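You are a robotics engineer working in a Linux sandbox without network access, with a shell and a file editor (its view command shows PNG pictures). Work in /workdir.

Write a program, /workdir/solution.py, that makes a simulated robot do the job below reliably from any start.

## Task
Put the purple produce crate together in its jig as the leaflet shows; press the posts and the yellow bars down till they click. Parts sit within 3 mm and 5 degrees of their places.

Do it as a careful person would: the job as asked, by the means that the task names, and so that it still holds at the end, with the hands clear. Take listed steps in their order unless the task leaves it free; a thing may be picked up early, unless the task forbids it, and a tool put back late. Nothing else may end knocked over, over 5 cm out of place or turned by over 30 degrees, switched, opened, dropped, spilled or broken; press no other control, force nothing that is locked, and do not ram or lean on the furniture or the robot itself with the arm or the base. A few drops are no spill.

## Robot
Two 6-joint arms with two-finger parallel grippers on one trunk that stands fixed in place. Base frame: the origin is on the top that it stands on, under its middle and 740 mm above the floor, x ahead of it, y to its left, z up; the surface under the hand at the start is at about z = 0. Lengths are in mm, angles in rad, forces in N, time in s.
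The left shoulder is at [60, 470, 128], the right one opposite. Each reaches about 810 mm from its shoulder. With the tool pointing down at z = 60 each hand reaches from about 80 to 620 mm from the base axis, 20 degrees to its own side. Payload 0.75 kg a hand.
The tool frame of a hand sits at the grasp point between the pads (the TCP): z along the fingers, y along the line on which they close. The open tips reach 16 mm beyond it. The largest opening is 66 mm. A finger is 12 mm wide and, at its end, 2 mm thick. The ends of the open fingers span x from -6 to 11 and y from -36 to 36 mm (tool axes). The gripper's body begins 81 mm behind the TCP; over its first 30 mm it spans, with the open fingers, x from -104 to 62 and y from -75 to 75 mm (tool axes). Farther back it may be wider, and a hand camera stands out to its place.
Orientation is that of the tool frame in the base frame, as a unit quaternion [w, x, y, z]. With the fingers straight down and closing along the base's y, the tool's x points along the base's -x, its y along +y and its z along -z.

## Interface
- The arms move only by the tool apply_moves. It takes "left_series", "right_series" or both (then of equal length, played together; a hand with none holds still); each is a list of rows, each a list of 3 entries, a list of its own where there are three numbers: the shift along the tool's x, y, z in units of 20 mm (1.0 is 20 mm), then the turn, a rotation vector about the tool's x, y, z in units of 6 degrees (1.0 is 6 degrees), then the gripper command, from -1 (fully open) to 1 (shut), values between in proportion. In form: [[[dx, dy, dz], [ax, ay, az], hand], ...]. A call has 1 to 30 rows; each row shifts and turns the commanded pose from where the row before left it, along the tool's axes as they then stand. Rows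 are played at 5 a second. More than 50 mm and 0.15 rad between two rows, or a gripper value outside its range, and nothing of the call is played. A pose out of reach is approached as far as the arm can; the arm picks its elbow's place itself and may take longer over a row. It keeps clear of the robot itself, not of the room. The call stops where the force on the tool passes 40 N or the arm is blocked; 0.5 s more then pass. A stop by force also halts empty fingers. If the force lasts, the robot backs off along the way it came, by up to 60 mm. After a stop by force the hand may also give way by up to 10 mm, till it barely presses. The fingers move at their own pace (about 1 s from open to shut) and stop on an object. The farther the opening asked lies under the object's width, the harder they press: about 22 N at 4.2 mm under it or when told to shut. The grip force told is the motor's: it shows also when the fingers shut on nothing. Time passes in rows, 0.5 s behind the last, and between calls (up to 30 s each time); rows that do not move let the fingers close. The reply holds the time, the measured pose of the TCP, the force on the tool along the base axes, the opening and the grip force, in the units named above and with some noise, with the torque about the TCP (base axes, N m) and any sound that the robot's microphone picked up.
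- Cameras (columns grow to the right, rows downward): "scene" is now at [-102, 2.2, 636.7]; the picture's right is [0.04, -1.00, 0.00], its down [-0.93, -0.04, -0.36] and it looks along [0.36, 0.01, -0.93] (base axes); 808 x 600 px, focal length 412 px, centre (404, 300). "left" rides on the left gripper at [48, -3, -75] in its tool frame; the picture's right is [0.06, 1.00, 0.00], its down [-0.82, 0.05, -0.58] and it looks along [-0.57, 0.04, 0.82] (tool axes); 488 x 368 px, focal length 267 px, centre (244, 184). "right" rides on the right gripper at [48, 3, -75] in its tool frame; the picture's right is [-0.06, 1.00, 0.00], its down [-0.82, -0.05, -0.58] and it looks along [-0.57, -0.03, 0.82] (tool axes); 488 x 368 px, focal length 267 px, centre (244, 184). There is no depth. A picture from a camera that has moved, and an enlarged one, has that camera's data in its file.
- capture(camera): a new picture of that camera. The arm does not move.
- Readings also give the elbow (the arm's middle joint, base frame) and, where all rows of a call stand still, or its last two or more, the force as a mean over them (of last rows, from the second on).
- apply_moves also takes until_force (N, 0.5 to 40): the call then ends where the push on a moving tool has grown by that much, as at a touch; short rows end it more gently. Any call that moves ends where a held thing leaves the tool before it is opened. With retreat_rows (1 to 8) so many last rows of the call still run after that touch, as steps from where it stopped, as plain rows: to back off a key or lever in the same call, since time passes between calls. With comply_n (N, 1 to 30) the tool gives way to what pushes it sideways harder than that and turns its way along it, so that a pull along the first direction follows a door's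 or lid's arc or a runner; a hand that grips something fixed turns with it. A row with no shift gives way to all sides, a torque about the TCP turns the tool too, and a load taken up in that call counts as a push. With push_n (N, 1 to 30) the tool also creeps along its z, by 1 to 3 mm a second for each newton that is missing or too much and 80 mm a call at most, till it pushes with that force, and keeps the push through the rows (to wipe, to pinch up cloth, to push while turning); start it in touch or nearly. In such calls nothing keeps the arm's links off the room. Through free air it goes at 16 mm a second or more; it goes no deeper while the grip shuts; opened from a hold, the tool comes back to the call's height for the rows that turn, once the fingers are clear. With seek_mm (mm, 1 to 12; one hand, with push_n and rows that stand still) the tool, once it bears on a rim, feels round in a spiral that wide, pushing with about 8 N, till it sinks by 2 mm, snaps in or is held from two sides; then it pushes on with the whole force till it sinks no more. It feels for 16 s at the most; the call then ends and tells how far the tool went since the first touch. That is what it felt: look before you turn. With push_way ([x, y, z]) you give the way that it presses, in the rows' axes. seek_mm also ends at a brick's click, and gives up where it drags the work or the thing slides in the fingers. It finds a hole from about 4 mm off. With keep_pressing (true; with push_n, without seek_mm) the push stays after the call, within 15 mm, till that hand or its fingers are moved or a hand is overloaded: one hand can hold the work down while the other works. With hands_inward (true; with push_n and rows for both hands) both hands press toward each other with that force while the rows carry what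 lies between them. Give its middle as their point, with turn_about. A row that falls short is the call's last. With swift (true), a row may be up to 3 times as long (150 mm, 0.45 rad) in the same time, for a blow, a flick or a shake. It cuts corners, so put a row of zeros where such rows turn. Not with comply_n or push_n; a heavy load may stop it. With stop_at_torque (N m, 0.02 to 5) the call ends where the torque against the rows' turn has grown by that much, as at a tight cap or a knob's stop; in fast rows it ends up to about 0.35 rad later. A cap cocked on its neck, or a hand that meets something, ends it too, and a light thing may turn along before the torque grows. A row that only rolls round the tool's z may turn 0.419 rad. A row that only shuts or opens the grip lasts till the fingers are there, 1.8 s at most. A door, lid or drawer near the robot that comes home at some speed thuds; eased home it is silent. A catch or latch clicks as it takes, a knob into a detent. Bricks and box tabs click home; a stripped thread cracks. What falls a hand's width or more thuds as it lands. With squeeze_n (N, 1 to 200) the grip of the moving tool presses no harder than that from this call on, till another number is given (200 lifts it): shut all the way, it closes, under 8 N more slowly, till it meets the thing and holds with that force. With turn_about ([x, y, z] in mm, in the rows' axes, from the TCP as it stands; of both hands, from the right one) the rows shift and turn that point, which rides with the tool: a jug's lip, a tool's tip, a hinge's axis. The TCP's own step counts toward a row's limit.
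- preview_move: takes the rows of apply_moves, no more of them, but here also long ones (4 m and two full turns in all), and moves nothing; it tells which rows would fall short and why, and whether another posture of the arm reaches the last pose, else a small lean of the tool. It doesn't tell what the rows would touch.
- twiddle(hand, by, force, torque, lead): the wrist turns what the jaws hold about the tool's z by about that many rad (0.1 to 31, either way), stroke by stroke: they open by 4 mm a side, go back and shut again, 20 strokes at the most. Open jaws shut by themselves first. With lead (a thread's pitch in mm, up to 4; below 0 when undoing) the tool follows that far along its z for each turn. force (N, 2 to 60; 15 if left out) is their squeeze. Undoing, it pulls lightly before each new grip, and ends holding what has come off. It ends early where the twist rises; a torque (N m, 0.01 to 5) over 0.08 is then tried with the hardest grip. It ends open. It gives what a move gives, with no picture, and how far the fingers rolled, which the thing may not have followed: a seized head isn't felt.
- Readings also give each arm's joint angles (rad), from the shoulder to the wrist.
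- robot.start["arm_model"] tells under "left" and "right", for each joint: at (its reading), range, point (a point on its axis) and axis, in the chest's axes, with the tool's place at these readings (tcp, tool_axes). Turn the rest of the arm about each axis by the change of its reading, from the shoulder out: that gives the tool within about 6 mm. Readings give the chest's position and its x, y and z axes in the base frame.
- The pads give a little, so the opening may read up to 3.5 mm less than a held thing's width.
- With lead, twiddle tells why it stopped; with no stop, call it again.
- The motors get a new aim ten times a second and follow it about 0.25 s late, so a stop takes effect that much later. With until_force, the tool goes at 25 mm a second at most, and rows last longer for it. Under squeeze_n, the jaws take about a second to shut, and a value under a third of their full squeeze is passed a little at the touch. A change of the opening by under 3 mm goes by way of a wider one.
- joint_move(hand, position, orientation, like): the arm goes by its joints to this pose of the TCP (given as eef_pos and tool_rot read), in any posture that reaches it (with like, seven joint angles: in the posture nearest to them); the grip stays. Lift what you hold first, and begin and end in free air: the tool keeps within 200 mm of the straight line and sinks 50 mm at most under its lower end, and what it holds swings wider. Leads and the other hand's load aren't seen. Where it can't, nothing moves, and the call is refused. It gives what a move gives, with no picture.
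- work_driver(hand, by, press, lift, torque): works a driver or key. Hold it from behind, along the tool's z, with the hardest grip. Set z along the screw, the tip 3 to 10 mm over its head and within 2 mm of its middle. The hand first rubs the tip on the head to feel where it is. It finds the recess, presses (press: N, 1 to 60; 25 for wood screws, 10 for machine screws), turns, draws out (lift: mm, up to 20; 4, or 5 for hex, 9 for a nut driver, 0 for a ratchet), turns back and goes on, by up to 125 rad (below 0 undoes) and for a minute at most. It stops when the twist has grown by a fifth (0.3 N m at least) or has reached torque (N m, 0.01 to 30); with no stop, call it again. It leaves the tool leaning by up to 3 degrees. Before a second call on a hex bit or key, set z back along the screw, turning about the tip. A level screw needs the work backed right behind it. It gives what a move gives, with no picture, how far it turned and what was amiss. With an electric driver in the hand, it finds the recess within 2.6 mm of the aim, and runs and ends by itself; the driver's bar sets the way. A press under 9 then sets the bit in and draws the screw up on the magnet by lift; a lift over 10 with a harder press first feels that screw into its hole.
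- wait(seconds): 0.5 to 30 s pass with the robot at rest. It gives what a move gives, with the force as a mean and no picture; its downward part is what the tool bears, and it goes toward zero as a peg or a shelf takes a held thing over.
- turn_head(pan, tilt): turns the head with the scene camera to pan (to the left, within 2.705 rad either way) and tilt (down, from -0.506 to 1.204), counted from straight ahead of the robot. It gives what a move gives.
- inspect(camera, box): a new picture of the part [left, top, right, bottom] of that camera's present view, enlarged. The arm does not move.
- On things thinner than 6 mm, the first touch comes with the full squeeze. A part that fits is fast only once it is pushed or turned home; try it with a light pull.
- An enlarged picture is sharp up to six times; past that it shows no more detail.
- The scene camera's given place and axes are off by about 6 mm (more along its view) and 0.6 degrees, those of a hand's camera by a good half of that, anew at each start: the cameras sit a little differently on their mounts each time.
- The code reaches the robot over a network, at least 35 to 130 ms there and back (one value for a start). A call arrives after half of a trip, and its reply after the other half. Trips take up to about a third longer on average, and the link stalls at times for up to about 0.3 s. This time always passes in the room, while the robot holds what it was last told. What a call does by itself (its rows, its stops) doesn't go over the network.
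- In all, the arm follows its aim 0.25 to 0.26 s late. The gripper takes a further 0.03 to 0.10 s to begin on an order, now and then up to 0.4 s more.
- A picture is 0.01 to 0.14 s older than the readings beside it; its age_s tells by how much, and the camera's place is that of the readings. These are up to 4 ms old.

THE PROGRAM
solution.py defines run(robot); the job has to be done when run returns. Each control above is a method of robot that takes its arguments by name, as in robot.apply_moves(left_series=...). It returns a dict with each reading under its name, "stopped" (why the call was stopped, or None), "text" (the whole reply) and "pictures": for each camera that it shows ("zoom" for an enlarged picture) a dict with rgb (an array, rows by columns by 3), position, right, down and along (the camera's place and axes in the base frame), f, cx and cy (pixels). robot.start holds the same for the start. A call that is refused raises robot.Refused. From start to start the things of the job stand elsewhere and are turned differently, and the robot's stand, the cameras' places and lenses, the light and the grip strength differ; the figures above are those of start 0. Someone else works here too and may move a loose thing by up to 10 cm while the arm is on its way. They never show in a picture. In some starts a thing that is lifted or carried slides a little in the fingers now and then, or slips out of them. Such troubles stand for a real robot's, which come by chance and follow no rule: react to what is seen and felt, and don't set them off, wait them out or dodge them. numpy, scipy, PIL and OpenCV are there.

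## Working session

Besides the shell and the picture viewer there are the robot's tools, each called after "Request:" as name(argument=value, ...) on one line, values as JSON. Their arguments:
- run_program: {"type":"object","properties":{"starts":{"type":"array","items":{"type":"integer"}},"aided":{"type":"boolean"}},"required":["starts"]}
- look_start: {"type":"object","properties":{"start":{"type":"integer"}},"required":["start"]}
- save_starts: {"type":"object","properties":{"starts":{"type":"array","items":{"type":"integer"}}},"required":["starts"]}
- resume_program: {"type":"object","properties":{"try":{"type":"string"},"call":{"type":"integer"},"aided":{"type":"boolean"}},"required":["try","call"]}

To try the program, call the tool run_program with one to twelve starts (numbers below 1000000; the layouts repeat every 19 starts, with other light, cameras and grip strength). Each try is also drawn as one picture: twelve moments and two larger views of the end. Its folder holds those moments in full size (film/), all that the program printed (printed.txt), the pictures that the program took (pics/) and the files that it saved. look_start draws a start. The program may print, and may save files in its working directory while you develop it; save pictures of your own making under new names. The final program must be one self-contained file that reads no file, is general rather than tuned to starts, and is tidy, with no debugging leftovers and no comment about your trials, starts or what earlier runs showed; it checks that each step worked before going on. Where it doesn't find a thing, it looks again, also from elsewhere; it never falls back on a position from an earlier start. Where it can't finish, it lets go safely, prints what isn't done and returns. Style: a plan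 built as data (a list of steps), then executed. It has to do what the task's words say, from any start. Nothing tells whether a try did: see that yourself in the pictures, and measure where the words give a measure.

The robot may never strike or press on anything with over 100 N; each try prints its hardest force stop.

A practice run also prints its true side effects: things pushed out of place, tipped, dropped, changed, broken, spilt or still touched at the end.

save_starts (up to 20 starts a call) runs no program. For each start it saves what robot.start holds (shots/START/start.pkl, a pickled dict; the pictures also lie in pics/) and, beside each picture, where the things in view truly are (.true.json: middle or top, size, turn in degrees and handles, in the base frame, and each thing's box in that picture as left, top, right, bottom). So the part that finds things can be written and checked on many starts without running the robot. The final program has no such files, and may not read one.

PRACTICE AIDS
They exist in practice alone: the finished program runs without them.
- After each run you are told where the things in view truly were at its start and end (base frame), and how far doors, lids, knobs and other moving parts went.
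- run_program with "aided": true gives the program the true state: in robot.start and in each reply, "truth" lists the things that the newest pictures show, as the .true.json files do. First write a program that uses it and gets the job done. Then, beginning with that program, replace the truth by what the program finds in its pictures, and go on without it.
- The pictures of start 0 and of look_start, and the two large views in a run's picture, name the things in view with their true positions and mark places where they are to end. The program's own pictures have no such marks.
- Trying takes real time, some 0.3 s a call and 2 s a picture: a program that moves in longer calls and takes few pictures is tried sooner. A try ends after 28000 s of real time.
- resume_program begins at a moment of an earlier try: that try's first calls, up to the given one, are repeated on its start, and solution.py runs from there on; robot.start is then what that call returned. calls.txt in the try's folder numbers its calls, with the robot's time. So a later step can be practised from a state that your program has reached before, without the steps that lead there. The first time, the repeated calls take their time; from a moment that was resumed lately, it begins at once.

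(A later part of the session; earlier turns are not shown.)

```bash
cd /workdir; ls; ls src tmp runs; cat build.sh; cat src/a_geom.py src/b_shapes.py
```

```text
build.sh
lib.py
pics
runs
shots
solution.py
src
start0
tmp
runs:
002_start0
003_start0
004_start0
004_start4
005_start0
006_start0

src:
a_geom.py
b_shapes.py
c_fit.py
d_arm.py
dev.py
e_eyes.py

tmp:
a.png
all0.png
all1.png
all2.png
b.png
c.png
cal_004_start0.pkl
cal_004_start4.pkl
cam0.npy
e2.py
e2b.py
e3.py
e4.py
shp.py
t1.py
t10.py
t11.py
t2.py
t3.py
t4.py
t5.py
t6.py
t7.py
t8.py
t9.py
#!/bin/bash
cd /workdir; cat src/[a-z]_*.py > lib.py
if [ -n "$1" ]; then cat lib.py "$@" > solution.py; fi
"""Puts the produce crate together: four posts, four walls, two stacking bars.

Lengths are in mm and poses are 4 x 4 matrices.  The arms are soft and their
readings are off by degrees, so every part is measured in the pictures by
fitting its edges, and the hand is steered until the part is over its place.
"""
import cv2
import numpy as np
from scipy.spatial.transform import Rotation

DEG = np.pi / 180


# ---------------------------------------------------------------- poses

def rot(vector):
    return cv2.Rodrigues(np.asarray(vector, float))[0]


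def rotvec(matrix):
    return Rotation.from_matrix(matrix[:3, :3]).as_rotvec()


def pose(position=(0, 0, 0), axes=None):
    out = np.eye(4)
    out[:3, 3] = position
    if axes is not None:
        out[:3, :3] = axes
    return out


def shift(x=0.0, y=0.0, z=0.0):
    return pose((x, y, z))


def turn(x=0.0, y=0.0, z=0.0):
    return pose(axes=rot((x, y, z)))


def inv(a):
    return pose(-a[:3, :3].T @ a[:3, 3], a[:3, :3].T)


def carry(a, points):
    return np.asarray(points, float) @ a[:3, :3].T + a[:3, 3]


def nudge(a, step):
    """The pose after a shift and a turn along its own axes."""
    return a @ pose(step[:3], rot(step[3:]))


def offset(a, b):
    """The shift and turn, along a's axes, that lead from a to b."""
    d = inv(a) @ b
    return np.r_[d[:3, 3], rotvec(d)]


def yaw_of(a):
    return np.arctan2(a[1, 0] - a[0, 1], a[0, 0] + a[1, 1])


def lean_of(a):
    return np.arccos(np.clip(a[2, 2], -1, 1))


def wrap(angle, period=2 * np.pi):
    return (angle + period / 2) % period - period / 2


np.set_printoptions(precision=2, suppress=True, linewidth=170)  # DEV
def six(a): return np.r_[a[:3, 3], rotvec(a) / DEG]  # DEV
def note(*a): print(*[round(float(x), 2) if isinstance(x, (float, np.floating)) else x for x in a], flush=True)  # DEV


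# ---------------------------------------------------------------- shapes of the parts

NONE = (0.0, 0.0, 0.0)
X, Y, Z = np.eye(3)

FLOOR_TOP = 24.0
SOCKET_X, SOCKET_Y, SOCKET_DEPTH = 75.0, 115.0, 14.0
POST_SHOULDER, POST_HEIGHT = 108.0, 122.0
WALL_HEIGHT = 94.0
BAR_THICKNESS = 12.0


def edge(start, end, dark=NONE, facing=NONE, also=NONE, bulge=NONE):
    """A straight edge.  `dark` points to its darker side, if that is known.  It
    counts only for an eye on the side `facing` (and `also`).  A rounded edge is
    given by its axis and by `bulge`, its radius pointing outward."""
    return start, end, dark, facing, also, bulge


def outline(start, end, one, other, radius=0.0):
    """The edge between two faces with these normals, when only one of them is seen."""
    one, other = np.array(one, float), np.array(other, float)
    inset, bulge = radius * (one + other), radius * (one + other) / np.sqrt(2)
    return [edge(start - inset, end - inset, NONE, s * one, -s * other, bulge) for s in (1, -1)]


def box_outline(low, high, radius=0.0):
    middle, half, edges = (np.array(low) + high) / 2, (np.array(high) - low) / 2, []
    for way, one, other in ((X, Y, Z), (Y, Z, X), (Z, X, Y)):
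        for a, b in ((1, 1), (1, -1), (-1, 1), (-1, -1)):
            centre, run = middle + half * (a * one + b * other), way * (half - radius)
            edges += outline(centre - run, centre + run, a * one, b * other, radius)
    return edges


def sides(x, y, half_x, half_y, z):
    """The sides of a level rectangle: from, to and the way inward."""
    corners = np.array([(x + a * half_x, y + b * half_y, z) for a, b in ((1, 1), (-1, 1), (-1, -1), (1, -1))], float)
    return [(corners[i - 1], corners[i], np.cross(Z, np.sign(corners[i] - corners[i - 1]))) for i in range(4)]


class Shape:
    """Edges to look for, and boxes that hide what lies behind them."""

    def __init__(self, edges=(), boxes=(), halo=1.0):
        self.edges = np.array(edges, float).reshape(-1, 6, 3)
        self.boxes = np.array(boxes, float).reshape(-1, 2, 3)
        self.halo = halo

    def corners(self):
        low, high = self.boxes[:, 0].min(0), self.boxes[:, 1].max(0)
        return np.array([(x, y, z) for x in (low[0], high[0]) for y in (low[1], high[1]) for z in (low[2], high[2])])

    def edge_points(self, eye, pitch):
        """Points along the edges, with each edge's direction and darker side."""
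        edges = self.edges[np.all(np.einsum("nkj,nj->nk", self.edges[:, 3:5], eye - self.edges[:, 0]) >= 0, 1)]
        run = edges[:, 1] - edges[:, 0]
        length = np.linalg.norm(run, axis=1)
        out = np.cross(run, eye - edges[:, 0])
        out *= (np.sign(np.sum(out * edges[:, 5], 1)) * np.linalg.norm(edges[:, 5], axis=1)
                / (np.linalg.norm(out, axis=1) + 1e-9))[:, None]
        counts = np.maximum(np.round(length / pitch).astype(int), 1)
        index = np.repeat(np.arange(len(counts)), counts)
        share = (np.arange(len(index)) - np.repeat(np.cumsum(counts) - counts, counts) + 1) / (counts[index] + 1)
        return (edges[:, 0] + out)[index] + run[index] * share[:, None], (run / length[:, None])[index], edges[index, 2]


def floor_shape():
    """Origin in the middle of the top face, the long side along y."""
    edges = [edge(a, b, inward, inward) for a, b, inward in sides(0, 0, 95, 135, 0)]
    edges += [edge(a, b, NONE, inward) for a, b, inward in sides(0, 0, 107, 154, -20)]
    for x in (SOCKET_X, -SOCKET_X):
        for y in (SOCKET_Y, -SOCKET_Y):
            edges += [edge(a, b, inward) for a, b, inward in sides(x, y, 12.5, 12.5, 0)]
    for x in (-40, 0, 40):
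        for y in np.linspace(-80, 80, 7):
            for a, b, inward in sides(x, y, 12, 3, 0)[1::2] + sides(x, y, 14.8, 1, 0)[::2]:
                edges += [edge(a, b, inward, inward), edge(a, b, NONE, -inward)]
    return Shape(edges, [((-95, -135, -20), (95, 135, 0))])


def post_shape():
    """Origin under the foot.  Four ribs leave a groove in each face; a pin stands on top."""
    top, flare, groove, mouth = POST_SHOULDER, 103.0, 2.4, 4.4
    edges, boxes = [], [((-12, -12, 0), (12, 12, 14)), ((-6, -6, 0), (6, 6, top)), ((-4.5, -4.5, top), (4.5, 4.5, 121))]
    for quarter in range(4):
        axes = np.round(rot((0, 0, quarter * np.pi / 2)))
        face = [edge((12, 12, 15), (12, 12, top)), edge((12, -2, 14), (12, 2, 14), Z, X)]
        face += outline(np.array((12, -10.5, 0)), np.array((12, 10.5, 0)), X, -Z, 1.0)
        face += outline(np.array((12, 12, 1.5)), np.array((12, 12, 13)), X, Y, 1.0)
        for s in (1, -1):
            face += [edge((12, s * groove, 15), (12, s * groove, flare), -s * Y, X),
                     edge((12, s * groove, flare), (12, s * mouth, top), -s * Y, X),
                     edge((12, s * mouth, top), (12, s * 12, top)), edge((12, s * mouth, top), (6, s * mouth, top), NONE, Z)]
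        edges += list(np.array(face, float) @ axes.T)
        for box in (((groove, groove, 0), (12, 12, flare)), ((mouth, mouth, flare), (12, 12, top))):
            boxes.append(np.sort(np.array(box) @ axes.T, 0))
    return Shape(edges, boxes)


def wall_shape(half, columns):
    """Origin under the middle of the lower edge, the length along x.  A rail runs along the top."""
    plate, rail = ((-half, -2, 0), (half, 2, WALL_HEIGHT)), ((10 - half, -5, 76), (half - 10, 5, WALL_HEIGHT))
    edges = [e for e in box_outline(*plate) if min(e[0][2], e[1][2]) < WALL_HEIGHT or abs(e[1][0] - e[0][0]) < 1]
    edges += [e for e in box_outline(*rail, 1.0) if e[0][2] > 90 or abs(e[1][2] - e[0][2]) > 1]
    for s in (1, -1):
        for end in (1, -1):
            edges += outline(np.array((end * (half - 9), 2 * s, WALL_HEIGHT)), np.array((end * half, 2 * s, WALL_HEIGHT)), Z, s * Y)
        for x in np.linspace(17 - half, half - 17, columns):
            for z in (24.0, 53.0):
                for way, run, far in ((X, 7.5 * Z, 2.75), (-X, 7.5 * Z, 2.75), (Z, 0.7 * X, 10.35), (-Z, 0.7 * X, 10.35)):
                    centre = np.array((x, 2 * s, z)) + way * far
                    edges += [edge(centre - run, centre + run, NONE, s * Y - 0.25 * way, way),
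                              edge(centre - run, centre + run, NONE, s * Y + 0.25 * way, -way - 0.4 * s * Y)]
    return Shape(edges, [plate, rail])


def bar_shape():
    """Origin under the middle, the length along x, a hole near each end and a rib on top."""
    plate, rib = ((-89, -14, 0), (89, 14, BAR_THICKNESS)), ((-45, -7, BAR_THICKNESS), (45, 7, 20))
    edges = box_outline(*plate) + [edge(a, b, NONE, -inward - 0.25 * Z, Z) for a, b, inward in sides(0, 0, 89, 14, BAR_THICKNESS)]
    edges += [e for e in box_outline(*rib, 1.0) if min(e[0][2], e[1][2]) > 18]
    for x in (SOCKET_X, -SOCKET_X):
        rim = [(x + 5.95 * np.cos(a), 5.95 * np.sin(a), BAR_THICKNESS) for a in np.arange(17) * np.pi / 8]
        edges += [edge(a, b, NONE, Z) for a, b in zip(rim, rim[1:])]
    return Shape(edges, [plate, rib])


def hand_shape(opening):
    """The fingers' outlines and what of the hand hides things, in the tool's frame.
    That frame has the middle of the fingertips at z = 16."""
    half, edges = opening / 2, []
    boxes = [((-106, -30, -150), (0, 30, -81)), ((-32, -78, -125), (28, 78, -81)), ((-40, -40, -250), (40, 40, -125))]
    for s in (1, -1):
        edges += [edge((4.85, s * half, 16), (-4.85, s * half, 16), s * Y),
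                  edge((-4.85, s * half, 16), (-18.5, s * (half + 3.85), -20), s * Y),
                  edge((4.85, s * (half + 2.46), 16), (11.33, s * (half + 12.33), -12), -s * Y)]
        for low, high, wide, thick in ((6, 16, 7, 6), (-6, 6, 10, 10), (-20, -6, 14, 15), (-40, -20, 19, 22), (-81, -40, 26, 32)):
            boxes.append(np.sort([(-wide, s * half, low), (wide, s * (half + thick), high)], 0))
    return Shape(edges, boxes, halo=1.5)


FLOOR = floor_shape()
SHAPES = {"post": post_shape(), "long wall": wall_shape(108.5, 10), "short wall": wall_shape(68.5, 6), "bar": bar_shape()}
BLOCK = Shape(boxes=[((-50, -50, 0), (50, 50, 20))])
STAND = Shape(boxes=[((-60, -86, 0), (60, 86, 30))])
FOREARM = Shape(boxes=[((-45, -45, -50), (45, 45, 340))])
```

```bash
cd /workdir; cat src/c_fit.py src/d_arm.py
```

```text
# ---------------------------------------------------------------- pictures

class View:
    """A picture with its lens; `told` is the camera's pose as the robot reads it."""

    def __init__(self, picture):
        self.rgb = np.asarray(picture["rgb"])
        self.f = float(picture["f"])
        self.centre = np.array([picture["cx"], picture["cy"]], float) - 0.5
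        axes = np.column_stack([picture["right"], picture["down"], picture["along"]])
        self.told = pose(picture["position"], Rotation.from_matrix(axes).as_matrix())
        self.size = np.array(self.rgb.shape[1::-1])
        self.tone = cv2.GaussianBlur(np.sqrt(self.rgb.astype(np.float32) + 8) * 16, (0, 0), 0.7)

    def pixels(self, points):
        """Pixels of points that are given in the camera's frame."""
        return points[..., :2] / np.maximum(points[..., 2:], 1.0) * self.f + self.centre

    def rays(self, pixels):
        flat = (np.asarray(pixels, float) - self.centre) / self.f
        return np.concatenate([flat, np.ones_like(flat[..., :1])], -1)

    def on_level(self, camera, pixels, z):
        """Where the rays of these pixels meet the level z."""
        way = self.rays(pixels) @ camera[:3, :3].T
        return camera[:3, 3] + way * ((z - camera[2, 3]) / way[..., 2:])

    def inside(self, pixels, margin=0):
        return np.all((pixels >= margin) & (pixels <= self.size - 1 - margin), -1)


def sample(image, pixels):
    flat = pixels.reshape(len(pixels), -1, 2).astype(np.float32)
    values = cv2.remap(image, flat, None, cv2.INTER_LINEAR, borderMode=cv2.BORDER_REPLICATE)
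    return values.reshape(pixels.shape[:-1] + image.shape[2:])


def blocked(eye, points, boxes, grow=0.0):
    """Which points lie behind one of the boxes (rows of low and high corner)."""
    way = points - eye
    way = np.where(np.abs(way) < 1e-9, 1e-9, way)[:, None]
    a = (boxes[:, 0] - grow - eye) / way
    b = (boxes[:, 1] + grow - eye) / way
    enter, leave = np.minimum(a, b).max(2), np.maximum(a, b).min(2)
    return np.any((enter < leave) & (enter < 1) & (leave > 0), 1)


class Sight:
    """One shape in one picture.  `camera` and `body` name poses; `cover` lists
    (shape, pose name) of what may stand in front of it."""

    def __init__(self, view, camera, shape, body, cover=(), weight=1.0, solid=True):
        self.view, self.camera, self.shape, self.body = view, camera, shape, body
        self.cover, self.weight, self.solid = cover, weight, solid

    def choose(self, poses):
        """Picks the points of the shape's edges that the camera can see."""
        seen = inv(poses[self.camera]) @ poses[self.body]
        eye = inv(seen)[:3, 3]
        scale = self.view.f / max(np.linalg.norm(eye), 60.0)
        points, ways, darks = self.shape.edge_points(eye, np.clip(11 / scale, 1.5, 8.0))
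        local = carry(seen, points)
        keep = self.view.inside(self.view.pixels(local), 5) & (local[:, 2] > 15)
        keep &= np.linalg.norm(np.cross(ways, points - eye), axis=1) > 0.2 * np.linalg.norm(points - eye, axis=1)
        if self.solid:
            keep &= ~blocked(eye, points, self.shape.boxes, -0.45)
        for shape, name in self.cover:
            into = inv(poses[name]) @ poses[self.body]
            keep &= ~blocked(carry(into, eye), carry(into, points), shape.boxes, shape.halo)
        self.points, self.ways, self.darks = points[keep], ways[keep], darks[keep]

    def project(self, poses):
        seen = inv(poses[self.camera]) @ poses[self.body]
        local = carry(seen, self.points)
        at = self.view.pixels(local)
        along = self.view.pixels(carry(seen, self.points + 0.1 * self.ways)) - at
        along /= np.linalg.norm(along, axis=1, keepdims=True) + 1e-12
        return seen, local, at, along, along[:, ::-1] * [1, -1]

    def search(self, poses, reach):
        """Finds the steps in tone across each edge point, within `reach` pixels."""
        self.choose(poses)
        if not len(self.points):
            return
        seen, _, at, along, across = self.project(poses)
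        darker = np.sum((self.view.pixels(carry(seen, self.points + 0.1 * self.darks)) - at) * across, 1)
        steps = np.arange(-int(reach) - 3, int(reach) + 4)
        grid = (at[:, None, None] + across[:, None, None] * steps[:, None, None]
                + along[:, None, None] * np.array([-3.0, -1.5, 0, 1.5, 3.0])[:, None])
        profile = sample(self.view.tone, grid).mean(2)
        slope = (profile[:, 2:] - profile[:, :-2]) / 2
        grey = slope @ np.array([0.3, 0.5, 0.2], np.float32)
        strength = np.sqrt(grey ** 2 + 0.5 * ((slope - grey[..., None]) ** 2).mean(2))
        strength *= darker[:, None] * grey <= 0
        left, mid, right = strength[:, :-2], strength[:, 1:-1], strength[:, 2:]
        near = cv2.dilate(strength.astype(np.float32), np.ones((1, 7), np.uint8))[:, 1:-1]
        peak = (mid > left) & (mid >= right) & (mid > 0.45 * near)
        where = steps[2:-2] + 0.5 * (left - right) / np.minimum(left - 2 * mid + right, -1e-6) * peak
        self.trust = peak * np.clip((mid - 0.7) / 3.0, 0, 1)
        self.found = where + np.sum(at * across, 1)[:, None]
        self.across = across

    def misses(self, poses, width):
        """How far each point lies from its edge in pixels, and what that is worth."""
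        seen, local, at, _, _ = self.project(poses)
        gaps = self.found - np.sum(at * self.across, 1)[:, None]
        worth = self.trust / (1 + (gaps / width) ** 2) ** 2
        best = worth.argmax(1)
        index = np.arange(len(best))
        return seen, local, gaps[index, best], worth[index, best]

    def equations(self, poses, width):
        seen, local, gap, worth = self.misses(poses, width)
        depth = local[:, 2:]
        pull = np.column_stack([self.across, -np.sum(self.across * local[:, :2], 1) / depth[:, 0]]) * self.view.f / depth
        own = pull @ seen[:3, :3]
        slopes = {self.camera: -np.hstack([pull, np.cross(local, pull)]),
                  self.body: np.hstack([own, np.cross(self.points, own)])}
        return slopes, gap, worth * self.weight / (2 * max(width, 1.0)) ** 2

    def match(self, poses, width=1.5):
        """The share of the visible edges that the picture bears out."""
        self.search(poses, 4)
        return float(self.misses(poses, width)[3].mean()) if len(self.points) else 0.0


def spread(mm, degrees):
    """Inverse variances of a pose that is known to within so much."""
    sigma = np.r_[np.broadcast_to(mm, 3), np.broadcast_to(degrees, 3) * DEG]
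    return np.diag(1 / sigma ** 2)


RIGID = spread(0.01, 0.001)


def adjoint(a):
    axes, p = a[:3, :3], a[:3, 3]
    cross = np.array([[0, -p[2], p[1]], [p[2], 0, -p[0]], [-p[1], p[0], 0]])
    return np.block([[axes, cross @ axes], [np.zeros((3, 3)), axes]])


def fit(poses, free, sights, ties=(), reaches=(12, 6, 3)):
    """Moves the free poses until the shapes' edges lie on those of the pictures.

    A tie (a, b, expected, weights) says that pose b, seen from pose a (None for
    the base), is about `expected`.  Returns the poses and their covariance."""
    poses = dict(poses)
    slot = {name: slice(6 * i, 6 * i + 6) for i, name in enumerate(free)}
    count = 6 * len(free)
    for reach in reaches:
        for sight in sights:
            sight.search(poses, reach)
        for width in (0.7, 0.5, 0.35, 0.3):
            normal, pull = np.eye(count) * 1e-6, np.zeros(count)
            for sight in sights:
                if len(sight.points):
                    slopes, gap, worth = sight.equations(poses, max(width * reach, 0.8))
                    rows = np.zeros((len(gap), count))
                    for name in slopes.keys() & slot.keys():
                        rows[:, slot[name]] = slopes[name]
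                    normal += rows.T @ (rows * worth[:, None])
                    pull += rows.T @ (gap * worth)
            for a, b, expected, weights in ties:
                now = poses[b] if a is None else inv(poses[a]) @ poses[b]
                rows = np.zeros((6, count))
                if b in slot:
                    rows[:, slot[b]] = np.eye(6)
                if a in slot:
                    rows[:, slot[a]] = -adjoint(inv(now))
                normal += rows.T @ weights @ rows
                pull += rows.T @ weights @ offset(now, expected)
            step = np.linalg.solve(normal, pull)
            for name in free:
                poses[name] = nudge(poses[name], step[slot[name]])
    return poses, np.linalg.inv(normal)


def edge_maps(view, blur):
    """For each of eight directions, how near each pixel is to an edge across it."""
    dx, dy = (cv2.Sobel(view.tone, cv2.CV_32F, a, 1 - a, scale=0.125) for a in (1, 0))
    maps = []
    for angle in np.arange(8) * np.pi / 8:
        c, s = np.float32(np.cos(angle)), np.float32(np.sin(angle))
        across, along = np.abs(dx * c + dy * s).max(2), np.abs(dy * c - dx * s).max(2)
        edge = np.clip((across - 1.5 * along - 0.7) / 4, 0, 1)
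        wide = cv2.dilate(edge, np.ones((int(blur) | 1,) * 2, np.uint8))
        maps.append(cv2.GaussianBlur(wide, (0, 0), blur / 2) - 0.6 * cv2.GaussianBlur(wide, (0, 0), 3 * blur))
    return np.array(maps)


def hunt(sights, poses, name, trials, blur=3.0, keep=4):
    """The best few of many trial values of one pose, judged by the edges."""
    trials = np.array(trials)
    scores = np.zeros(len(trials))
    for sight in sights:
        sight.choose(poses)
        if not len(sight.points):
            continue
        maps = edge_maps(sight.view, blur)
        thin = slice(None, None, 1 + len(sight.points) // 250)
        points, ways = sight.points[thin], sight.ways[thin]
        if name == sight.camera:
            seen = np.linalg.inv(trials) @ poses[sight.body]
        else:
            seen = inv(poses[sight.camera]) @ trials
        for part in np.array_split(np.arange(len(trials)), 1 + len(trials) // 1000):
            axes = seen[part, :3, :3].transpose(0, 2, 1)
            local = points @ axes + seen[part, None, :3, 3]
            at = sight.view.pixels(local)
            along = sight.view.pixels(local + 0.1 * ways @ axes) - at
            bins = np.round(np.arctan2(along[..., 0], -along[..., 1]) * 8 / np.pi).astype(int) % 8
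            x, y = np.clip(np.round(at), 0, sight.view.size - 1).astype(int).transpose(2, 0, 1)
            scores[part] += (maps[bins, y, x] * sight.view.inside(at)).sum(1) * thin.step
    best = []
    for index in np.argsort(-scores)[:300]:
        if all(np.linalg.norm(offset(b, trials[index]) * [1, 1, 1, 200, 200, 200]) > 7 for b in best):
            best.append(trials[index])
            if len(best) == keep:
                break
    return best


def around(centre, *spans):
    """Poses on a grid about a pose; each span is (axis 0 to 5, half width, step)."""
    grids = np.meshgrid(*[np.arange(-round(w / s), round(w / s) + 1) * s for _, w, s in spans])
    steps = np.zeros((grids[0].size, 6))
    for (axis, _, _), grid in zip(spans, grids):
        steps[:, axis] = grid.ravel()
    moves = np.tile(np.eye(4), (len(steps), 1, 1))
    moves[:, :3, :3] = Rotation.from_rotvec(steps[:, 3:]).as_matrix()
    moves[:, :3, 3] = steps[:, :3]
    return centre @ moves


def colour_mask(view, colour):
    hue, saturation, value = cv2.split(cv2.cvtColor(cv2.GaussianBlur(view.rgb, (0, 0), 1.0), cv2.COLOR_RGB2HSV))
    return {"purple": (hue > 122) & (hue < 150) & (saturation > 70) & (value > 20),
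            "yellow": (hue > 18) & (hue < 34) & (saturation > 130) & (value > 70),
            "wood": (hue > 6) & (hue < 20) & (saturation > 85) & (value > 40),
            "black": (saturation < 110) & (value < 85)}[colour].astype(np.uint8)


def blobs(view, camera, colour, z, least):
    """The patches of a colour, as points on the level z; the largest first."""
    mask = cv2.morphologyEx(colour_mask(view, colour), cv2.MORPH_CLOSE, np.ones((7, 7), np.uint8))
    count, labels = cv2.connectedComponents(mask)
    found = []
    for label in range(1, count):
        points = view.on_level(camera, np.argwhere(labels == label)[:, ::-1], z)
        area = np.sum((np.linalg.norm(points - camera[:3, 3], axis=1) / view.f) ** 2)
        if area > least and np.abs(points[:, :2].mean(0) - (200, 0)).max() < 600:
            found.append((area, points))
    return [points for _, points in sorted(found, key=lambda item: -item[0])]


def coloured(view, camera, trials, points, colour):
    """For each trial pose, the share of these points of the thing that show the colour."""
    mask = cv2.GaussianBlur(colour_mask(view, colour).astype(np.float32), (0, 0), 1.5)
    seen = (inv(camera) @ trials).astype(np.float32)
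    shares = []
    for part in np.array_split(seen, 1 + len(seen) // 4000):
        at = view.pixels(np.float32(points) @ part[:, :3, :3].transpose(0, 2, 1) + part[:, None, :3, 3])
        shares.append((sample(mask, at) * view.inside(at)).mean(1))
    return np.concatenate(shares)


def matches(sights, poses):
    """For each thing, the share of its visible edges that the pictures bear out."""
    sums = {}
    for sight in sights:
        share = sight.match(poses)
        sums[sight.body] = sums.get(sight.body, 0) + np.array([share, 1.0]) * len(sight.points)
    return {name: good / max(count, 10) for name, (good, count) in sums.items()}


def joined(sights, poses, name):
    """One shape, in the frame of the pose `name`, of all the edge points that these sights see."""
    edges = []
    for sight in sights:
        sight.choose(poses)
        into = inv(poses[name]) @ poses[sight.body]
        edges += [edge(*carry(into, (p - 0.2 * w, p + 0.2 * w))) for p, w in zip(sight.points, sight.ways)]
    return Shape(edges)


def distinct(trials, landmarks, count):
    """The first few trials whose landmarks, in any order, differ by some millimetres."""
    kept = []
    for trial in trials:
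        marks = landmarks(trial)
        if all(np.linalg.norm(marks[:, None] - old, axis=2).min(1).max() > 8 for _, old in kept):
            kept.append((trial, marks))
            if len(kept) == count:
                break
    return [trial for trial, _ in kept]


# ---------------------------------------------------------------- the arms

DOWN = pose(axes=np.diag([-1.0, 1.0, -1.0]))
JOINTS = [0, 1, 3, 4, 5, 6]


class Chain:
    """The joints of one arm, as the robot describes them."""

    def __init__(self, model, chest):
        self.at = np.array(model["at"])[JOINTS]
        self.limits = np.array(model["range"])[JOINTS]
        self.points = carry(chest, np.array(model["point"])[JOINTS])
        axes = np.array(model["axis"])[JOINTS] @ chest[:3, :3].T
        self.axes = axes / np.linalg.norm(axes, axis=1, keepdims=True)
        self.tool = chest @ pose(model["tcp"], Rotation.from_matrix(np.array(model["tool_axes"]).T).as_matrix())

    def forward(self, angles):
        """The tool's pose, and each joint's point and axis."""
        moved, points, axes = np.eye(4), [], []
        for point, axis, change in zip(self.points, self.axes, angles - self.at):
            points.append(moved[:3, :3] @ point + moved[:3, 3])
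            axes.append(moved[:3, :3] @ axis)
            spin = rot(axis * change)
            moved = moved @ pose(point - spin @ point, spin)
        return moved @ self.tool, np.array(points), np.array(axes)

    def jacobian(self, angles):
        """The tool's pose, and its shift and turn (own axes) for each joint."""
        tool, points, axes = self.forward(angles)
        return tool, np.vstack([(np.cross(axes, tool[:3, 3] - points) @ tool[:3, :3]).T, (axes @ tool[:3, :3]).T])

    def solve(self, goal, angles):
        """Joint angles for a pose of the tool, near the given ones, or None."""
        angles = np.array(angles, float)
        for _ in range(40):
            tool, jacobian = self.jacobian(angles)
            miss = offset(tool, goal)
            if np.linalg.norm(miss * [1, 1, 1, 200, 200, 200]) < 0.01:
                return angles
            step = np.linalg.lstsq(jacobian, miss, rcond=None)[0]
            angles += step * min(1.0, 0.4 / np.abs(step).max())
        return None


class Trouble(Exception):
    """A step that did not work out."""


class Arm:
    """One arm.  Poses are true poses of the tool, as far as the pictures have
    shown them; `command` alone is in the robot's own terms."""

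    SLACK = np.array([0.012, 0.026, 0.028, 0.006, 0.016, 0.016])  # spans the joints' friction, rad

    def __init__(self, robot, side):
        self.robot, self.side, self.sign = robot, side, 1 if side == "left" else -1
        start = robot.start
        self.chain = Chain(start["arm_model"][side], pose(start["chest position"], np.array(start["chest axes"]).T))
        self.note(start)
        self.command, self.grip = self.read, -1.0
        self.mount = inv(self.read @ shift(x=2.7)) @ View(start["pictures"][side]).told
        self.load, self.hold = None, np.eye(4)  # the part in the fingers and its pose there
        # Errors of the joints' zeros, of the tool's place on the wrist and of the shoulder's place.
        self.errors = np.eye(18)[6] * 2.7
        self.doubt = np.diag(np.r_[np.array([1.5, 1.5, 1.5, 3, 3, 3]) * DEG, 2, 2, 3, [0.4 * DEG] * 3,
                                   5, 5, 1, 0.1 * DEG, 0.1 * DEG, 0.6 * DEG] ** 2)
        self.local = np.eye(4)

    # -- what the readings and the pictures say

    def note(self, reply):
        w, x, y, z = reply[self.side + "_tool_rot"]
        self.read = pose(reply[self.side + "_eef_pos"], Rotation.from_quat([x, y, z, w]).as_matrix())
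        joints = np.array(reply[self.side + "_joint angles"])[JOINTS]
        solved = self.chain.solve(self.read, joints)
        self.angles = joints if solved is None or np.abs(solved - joints).max() > 0.05 else solved
        self.opening = reply[self.side + "_opening"]
        self.force = np.array(reply[self.side + "_wrist_force"])
        self.reply = reply

    def model(self, angles, errors):
        return nudge(nudge(np.eye(4), errors[12:]) @ self.chain.forward(angles + errors[:6])[0], errors[6:12])

    def pose_at(self, angles):
        return self.model(angles, self.errors) @ self.local

    @property
    def tool(self):
        return self.pose_at(self.angles)

    def forearm(self):
        points = self.chain.forward(self.angles)[1]
        along = (points[4] - points[2]) / np.linalg.norm(points[4] - points[2])
        across = np.cross(Z, along) / np.linalg.norm(np.cross(Z, along))
        return pose(points[2], np.column_stack([across, np.cross(along, across), along]))

    def slopes(self):
        here = self.model(self.angles, self.errors)
        return np.column_stack([offset(here, self.model(self.angles, self.errors + 1e-5 * e)) / 1e-5 for e in np.eye(18)])

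    def uncertainty(self):
        slopes = self.slopes()
        return slopes @ self.doubt @ slopes.T + np.linalg.inv(spread(1.5, 0.5))

    def learn(self, tool, covariance):
        """Takes in where a picture shows the tool to be now."""
        slopes = self.slopes()
        gain = self.doubt @ slopes.T @ np.linalg.inv(self.uncertainty() + covariance)
        self.errors = self.errors + gain @ offset(self.model(self.angles, self.errors), tool)
        self.doubt = self.doubt - gain @ slopes @ self.doubt
        self.local = inv(self.model(self.angles, self.errors)) @ tool

    def angles_for(self, goal, near=None):
        """Motor angles that put the tool at the goal, or None."""
        bare = inv(nudge(np.eye(4), self.errors[12:])) @ goal @ inv(self.local) @ inv(nudge(np.eye(4), self.errors[6:12]))
        angles = self.chain.solve(bare, self.guess(bare) if near is None else near + self.errors[:6])
        if angles is None:
            return None
        angles = angles - self.errors[:6]
        if near is None:
            angles[5] = wrap(angles[5])
        low, high = self.chain.limits.T
        return angles if np.all((angles > low + 0.08) & (angles < high - 0.08)) else None

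    def guess(self, goal):
        """A rough posture with the elbow up and the forearm not turned over."""
        wrist = carry(goal, (0, 0, -200)) - self.chain.points[1]
        angles = np.array([np.arctan2(wrist[1], wrist[0]) * np.sign(self.chain.axes[0, 2]), 0.0, 1.7, 0.0, 1.45, 0.0])
        angles[5] = offset(self.chain.forward(angles)[0], goal)[5] * np.sign(self.chain.axes[5] @ self.chain.tool[:3, 2])
        return angles

    # -- moving

    def play(self, commands, **options):
        """Sends commanded poses, a row each.  Returns why it stopped, or None."""
        for first in range(0, len(commands), 30):
            rows = []
            for command in commands[first:first + 30]:
                step = offset(self.command, command)
                rows.append([(step[:3] / 20).tolist(), (step[3:] / (6 * DEG)).tolist(), float(self.grip)])
                self.command = command
            self.note(self.robot.apply_moves(**{self.side + "_series": rows}, **options))
            if self.reply["stopped"]:
                self.command = self.read
                return self.reply["stopped"]
        return None

    def commanded(self):
        angles = self.chain.solve(self.command, self.angles)
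        return self.angles if angles is None else angles

    def line(self, start, end, pace):
        """Commands between two postures; the tool goes straight and turns as the joints do."""
        a, b = self.chain.forward(start)[0], self.chain.forward(end)[0]
        count = int(max(np.linalg.norm(b[:3, 3] - a[:3, 3]) / pace, np.abs(end - start).max() / 0.1)) + 1
        while True:
            commands = [a]
            for share in np.arange(1, count + 1) / count:
                turned = self.chain.forward(start + share * (end - start))[0]
                commands.append(pose(a[:3, 3] + share * (b[:3, 3] - a[:3, 3]), turned[:3, :3]))
            if max(np.linalg.norm(offset(p, q)[3:]) for p, q in zip(commands, commands[1:])) < 0.14:
                return commands[1:]
            count += 1 + count // 4

    def go(self, *goals, pace=30.0):
        """Through free air to these poses, one after the other."""
        commands, angles = [], self.commanded()
        for goal in goals:
            end = self.angles_for(goal)
            if end is None:
                raise Trouble(f"the {self.side} arm cannot reach {np.round(goal[:3, 3])}")
            commands += self.line(angles, end, pace)
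            angles = end
        stopped = self.play(commands)
        if stopped:
            raise Trouble(stopped)

    def settle(self, goal, within=0.5, rounds=5, point=(0, 0, 0)):
        """Brings the tool closely to a pose nearby.  Every joint comes in from
        the side from which it would go on downward, so that friction acts alike each time."""
        target = self.angles_for(goal, self.angles)
        lower = self.angles_for(shift(z=-10) @ goal, self.angles)
        if target is None or lower is None:
            raise Trouble(f"the {self.side} arm cannot reach {np.round(goal[:3, 3])}")
        lead = np.where(lower >= target, 1.0, -1.0) * self.SLACK
        aim = target + 0.3 * lead
        for _ in range(rounds):
            back = self.line(self.commanded(), aim - 1.2 * lead, 15.0)
            stopped = self.play(back + [self.chain.forward(aim - share * lead)[0] for share in (1.2, 0.6, 0.25, 0.08, 0, 0)])
            if stopped:
                raise Trouble(stopped)
            miss = offset(goal @ shift(*point), self.tool @ shift(*point))
            if np.linalg.norm(miss[:3]) < within and np.linalg.norm(miss[3:]) < within * DEG:
                break
            aim = aim + 0.8 * (target - self.angles)

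    def fingers(self, opening, **options):
        self.grip = 1 - opening / 33
        self.play([self.command], **options)

    def park(self):
        self.go(shift(250, 430 * self.sign, 260) @ DOWN)
```

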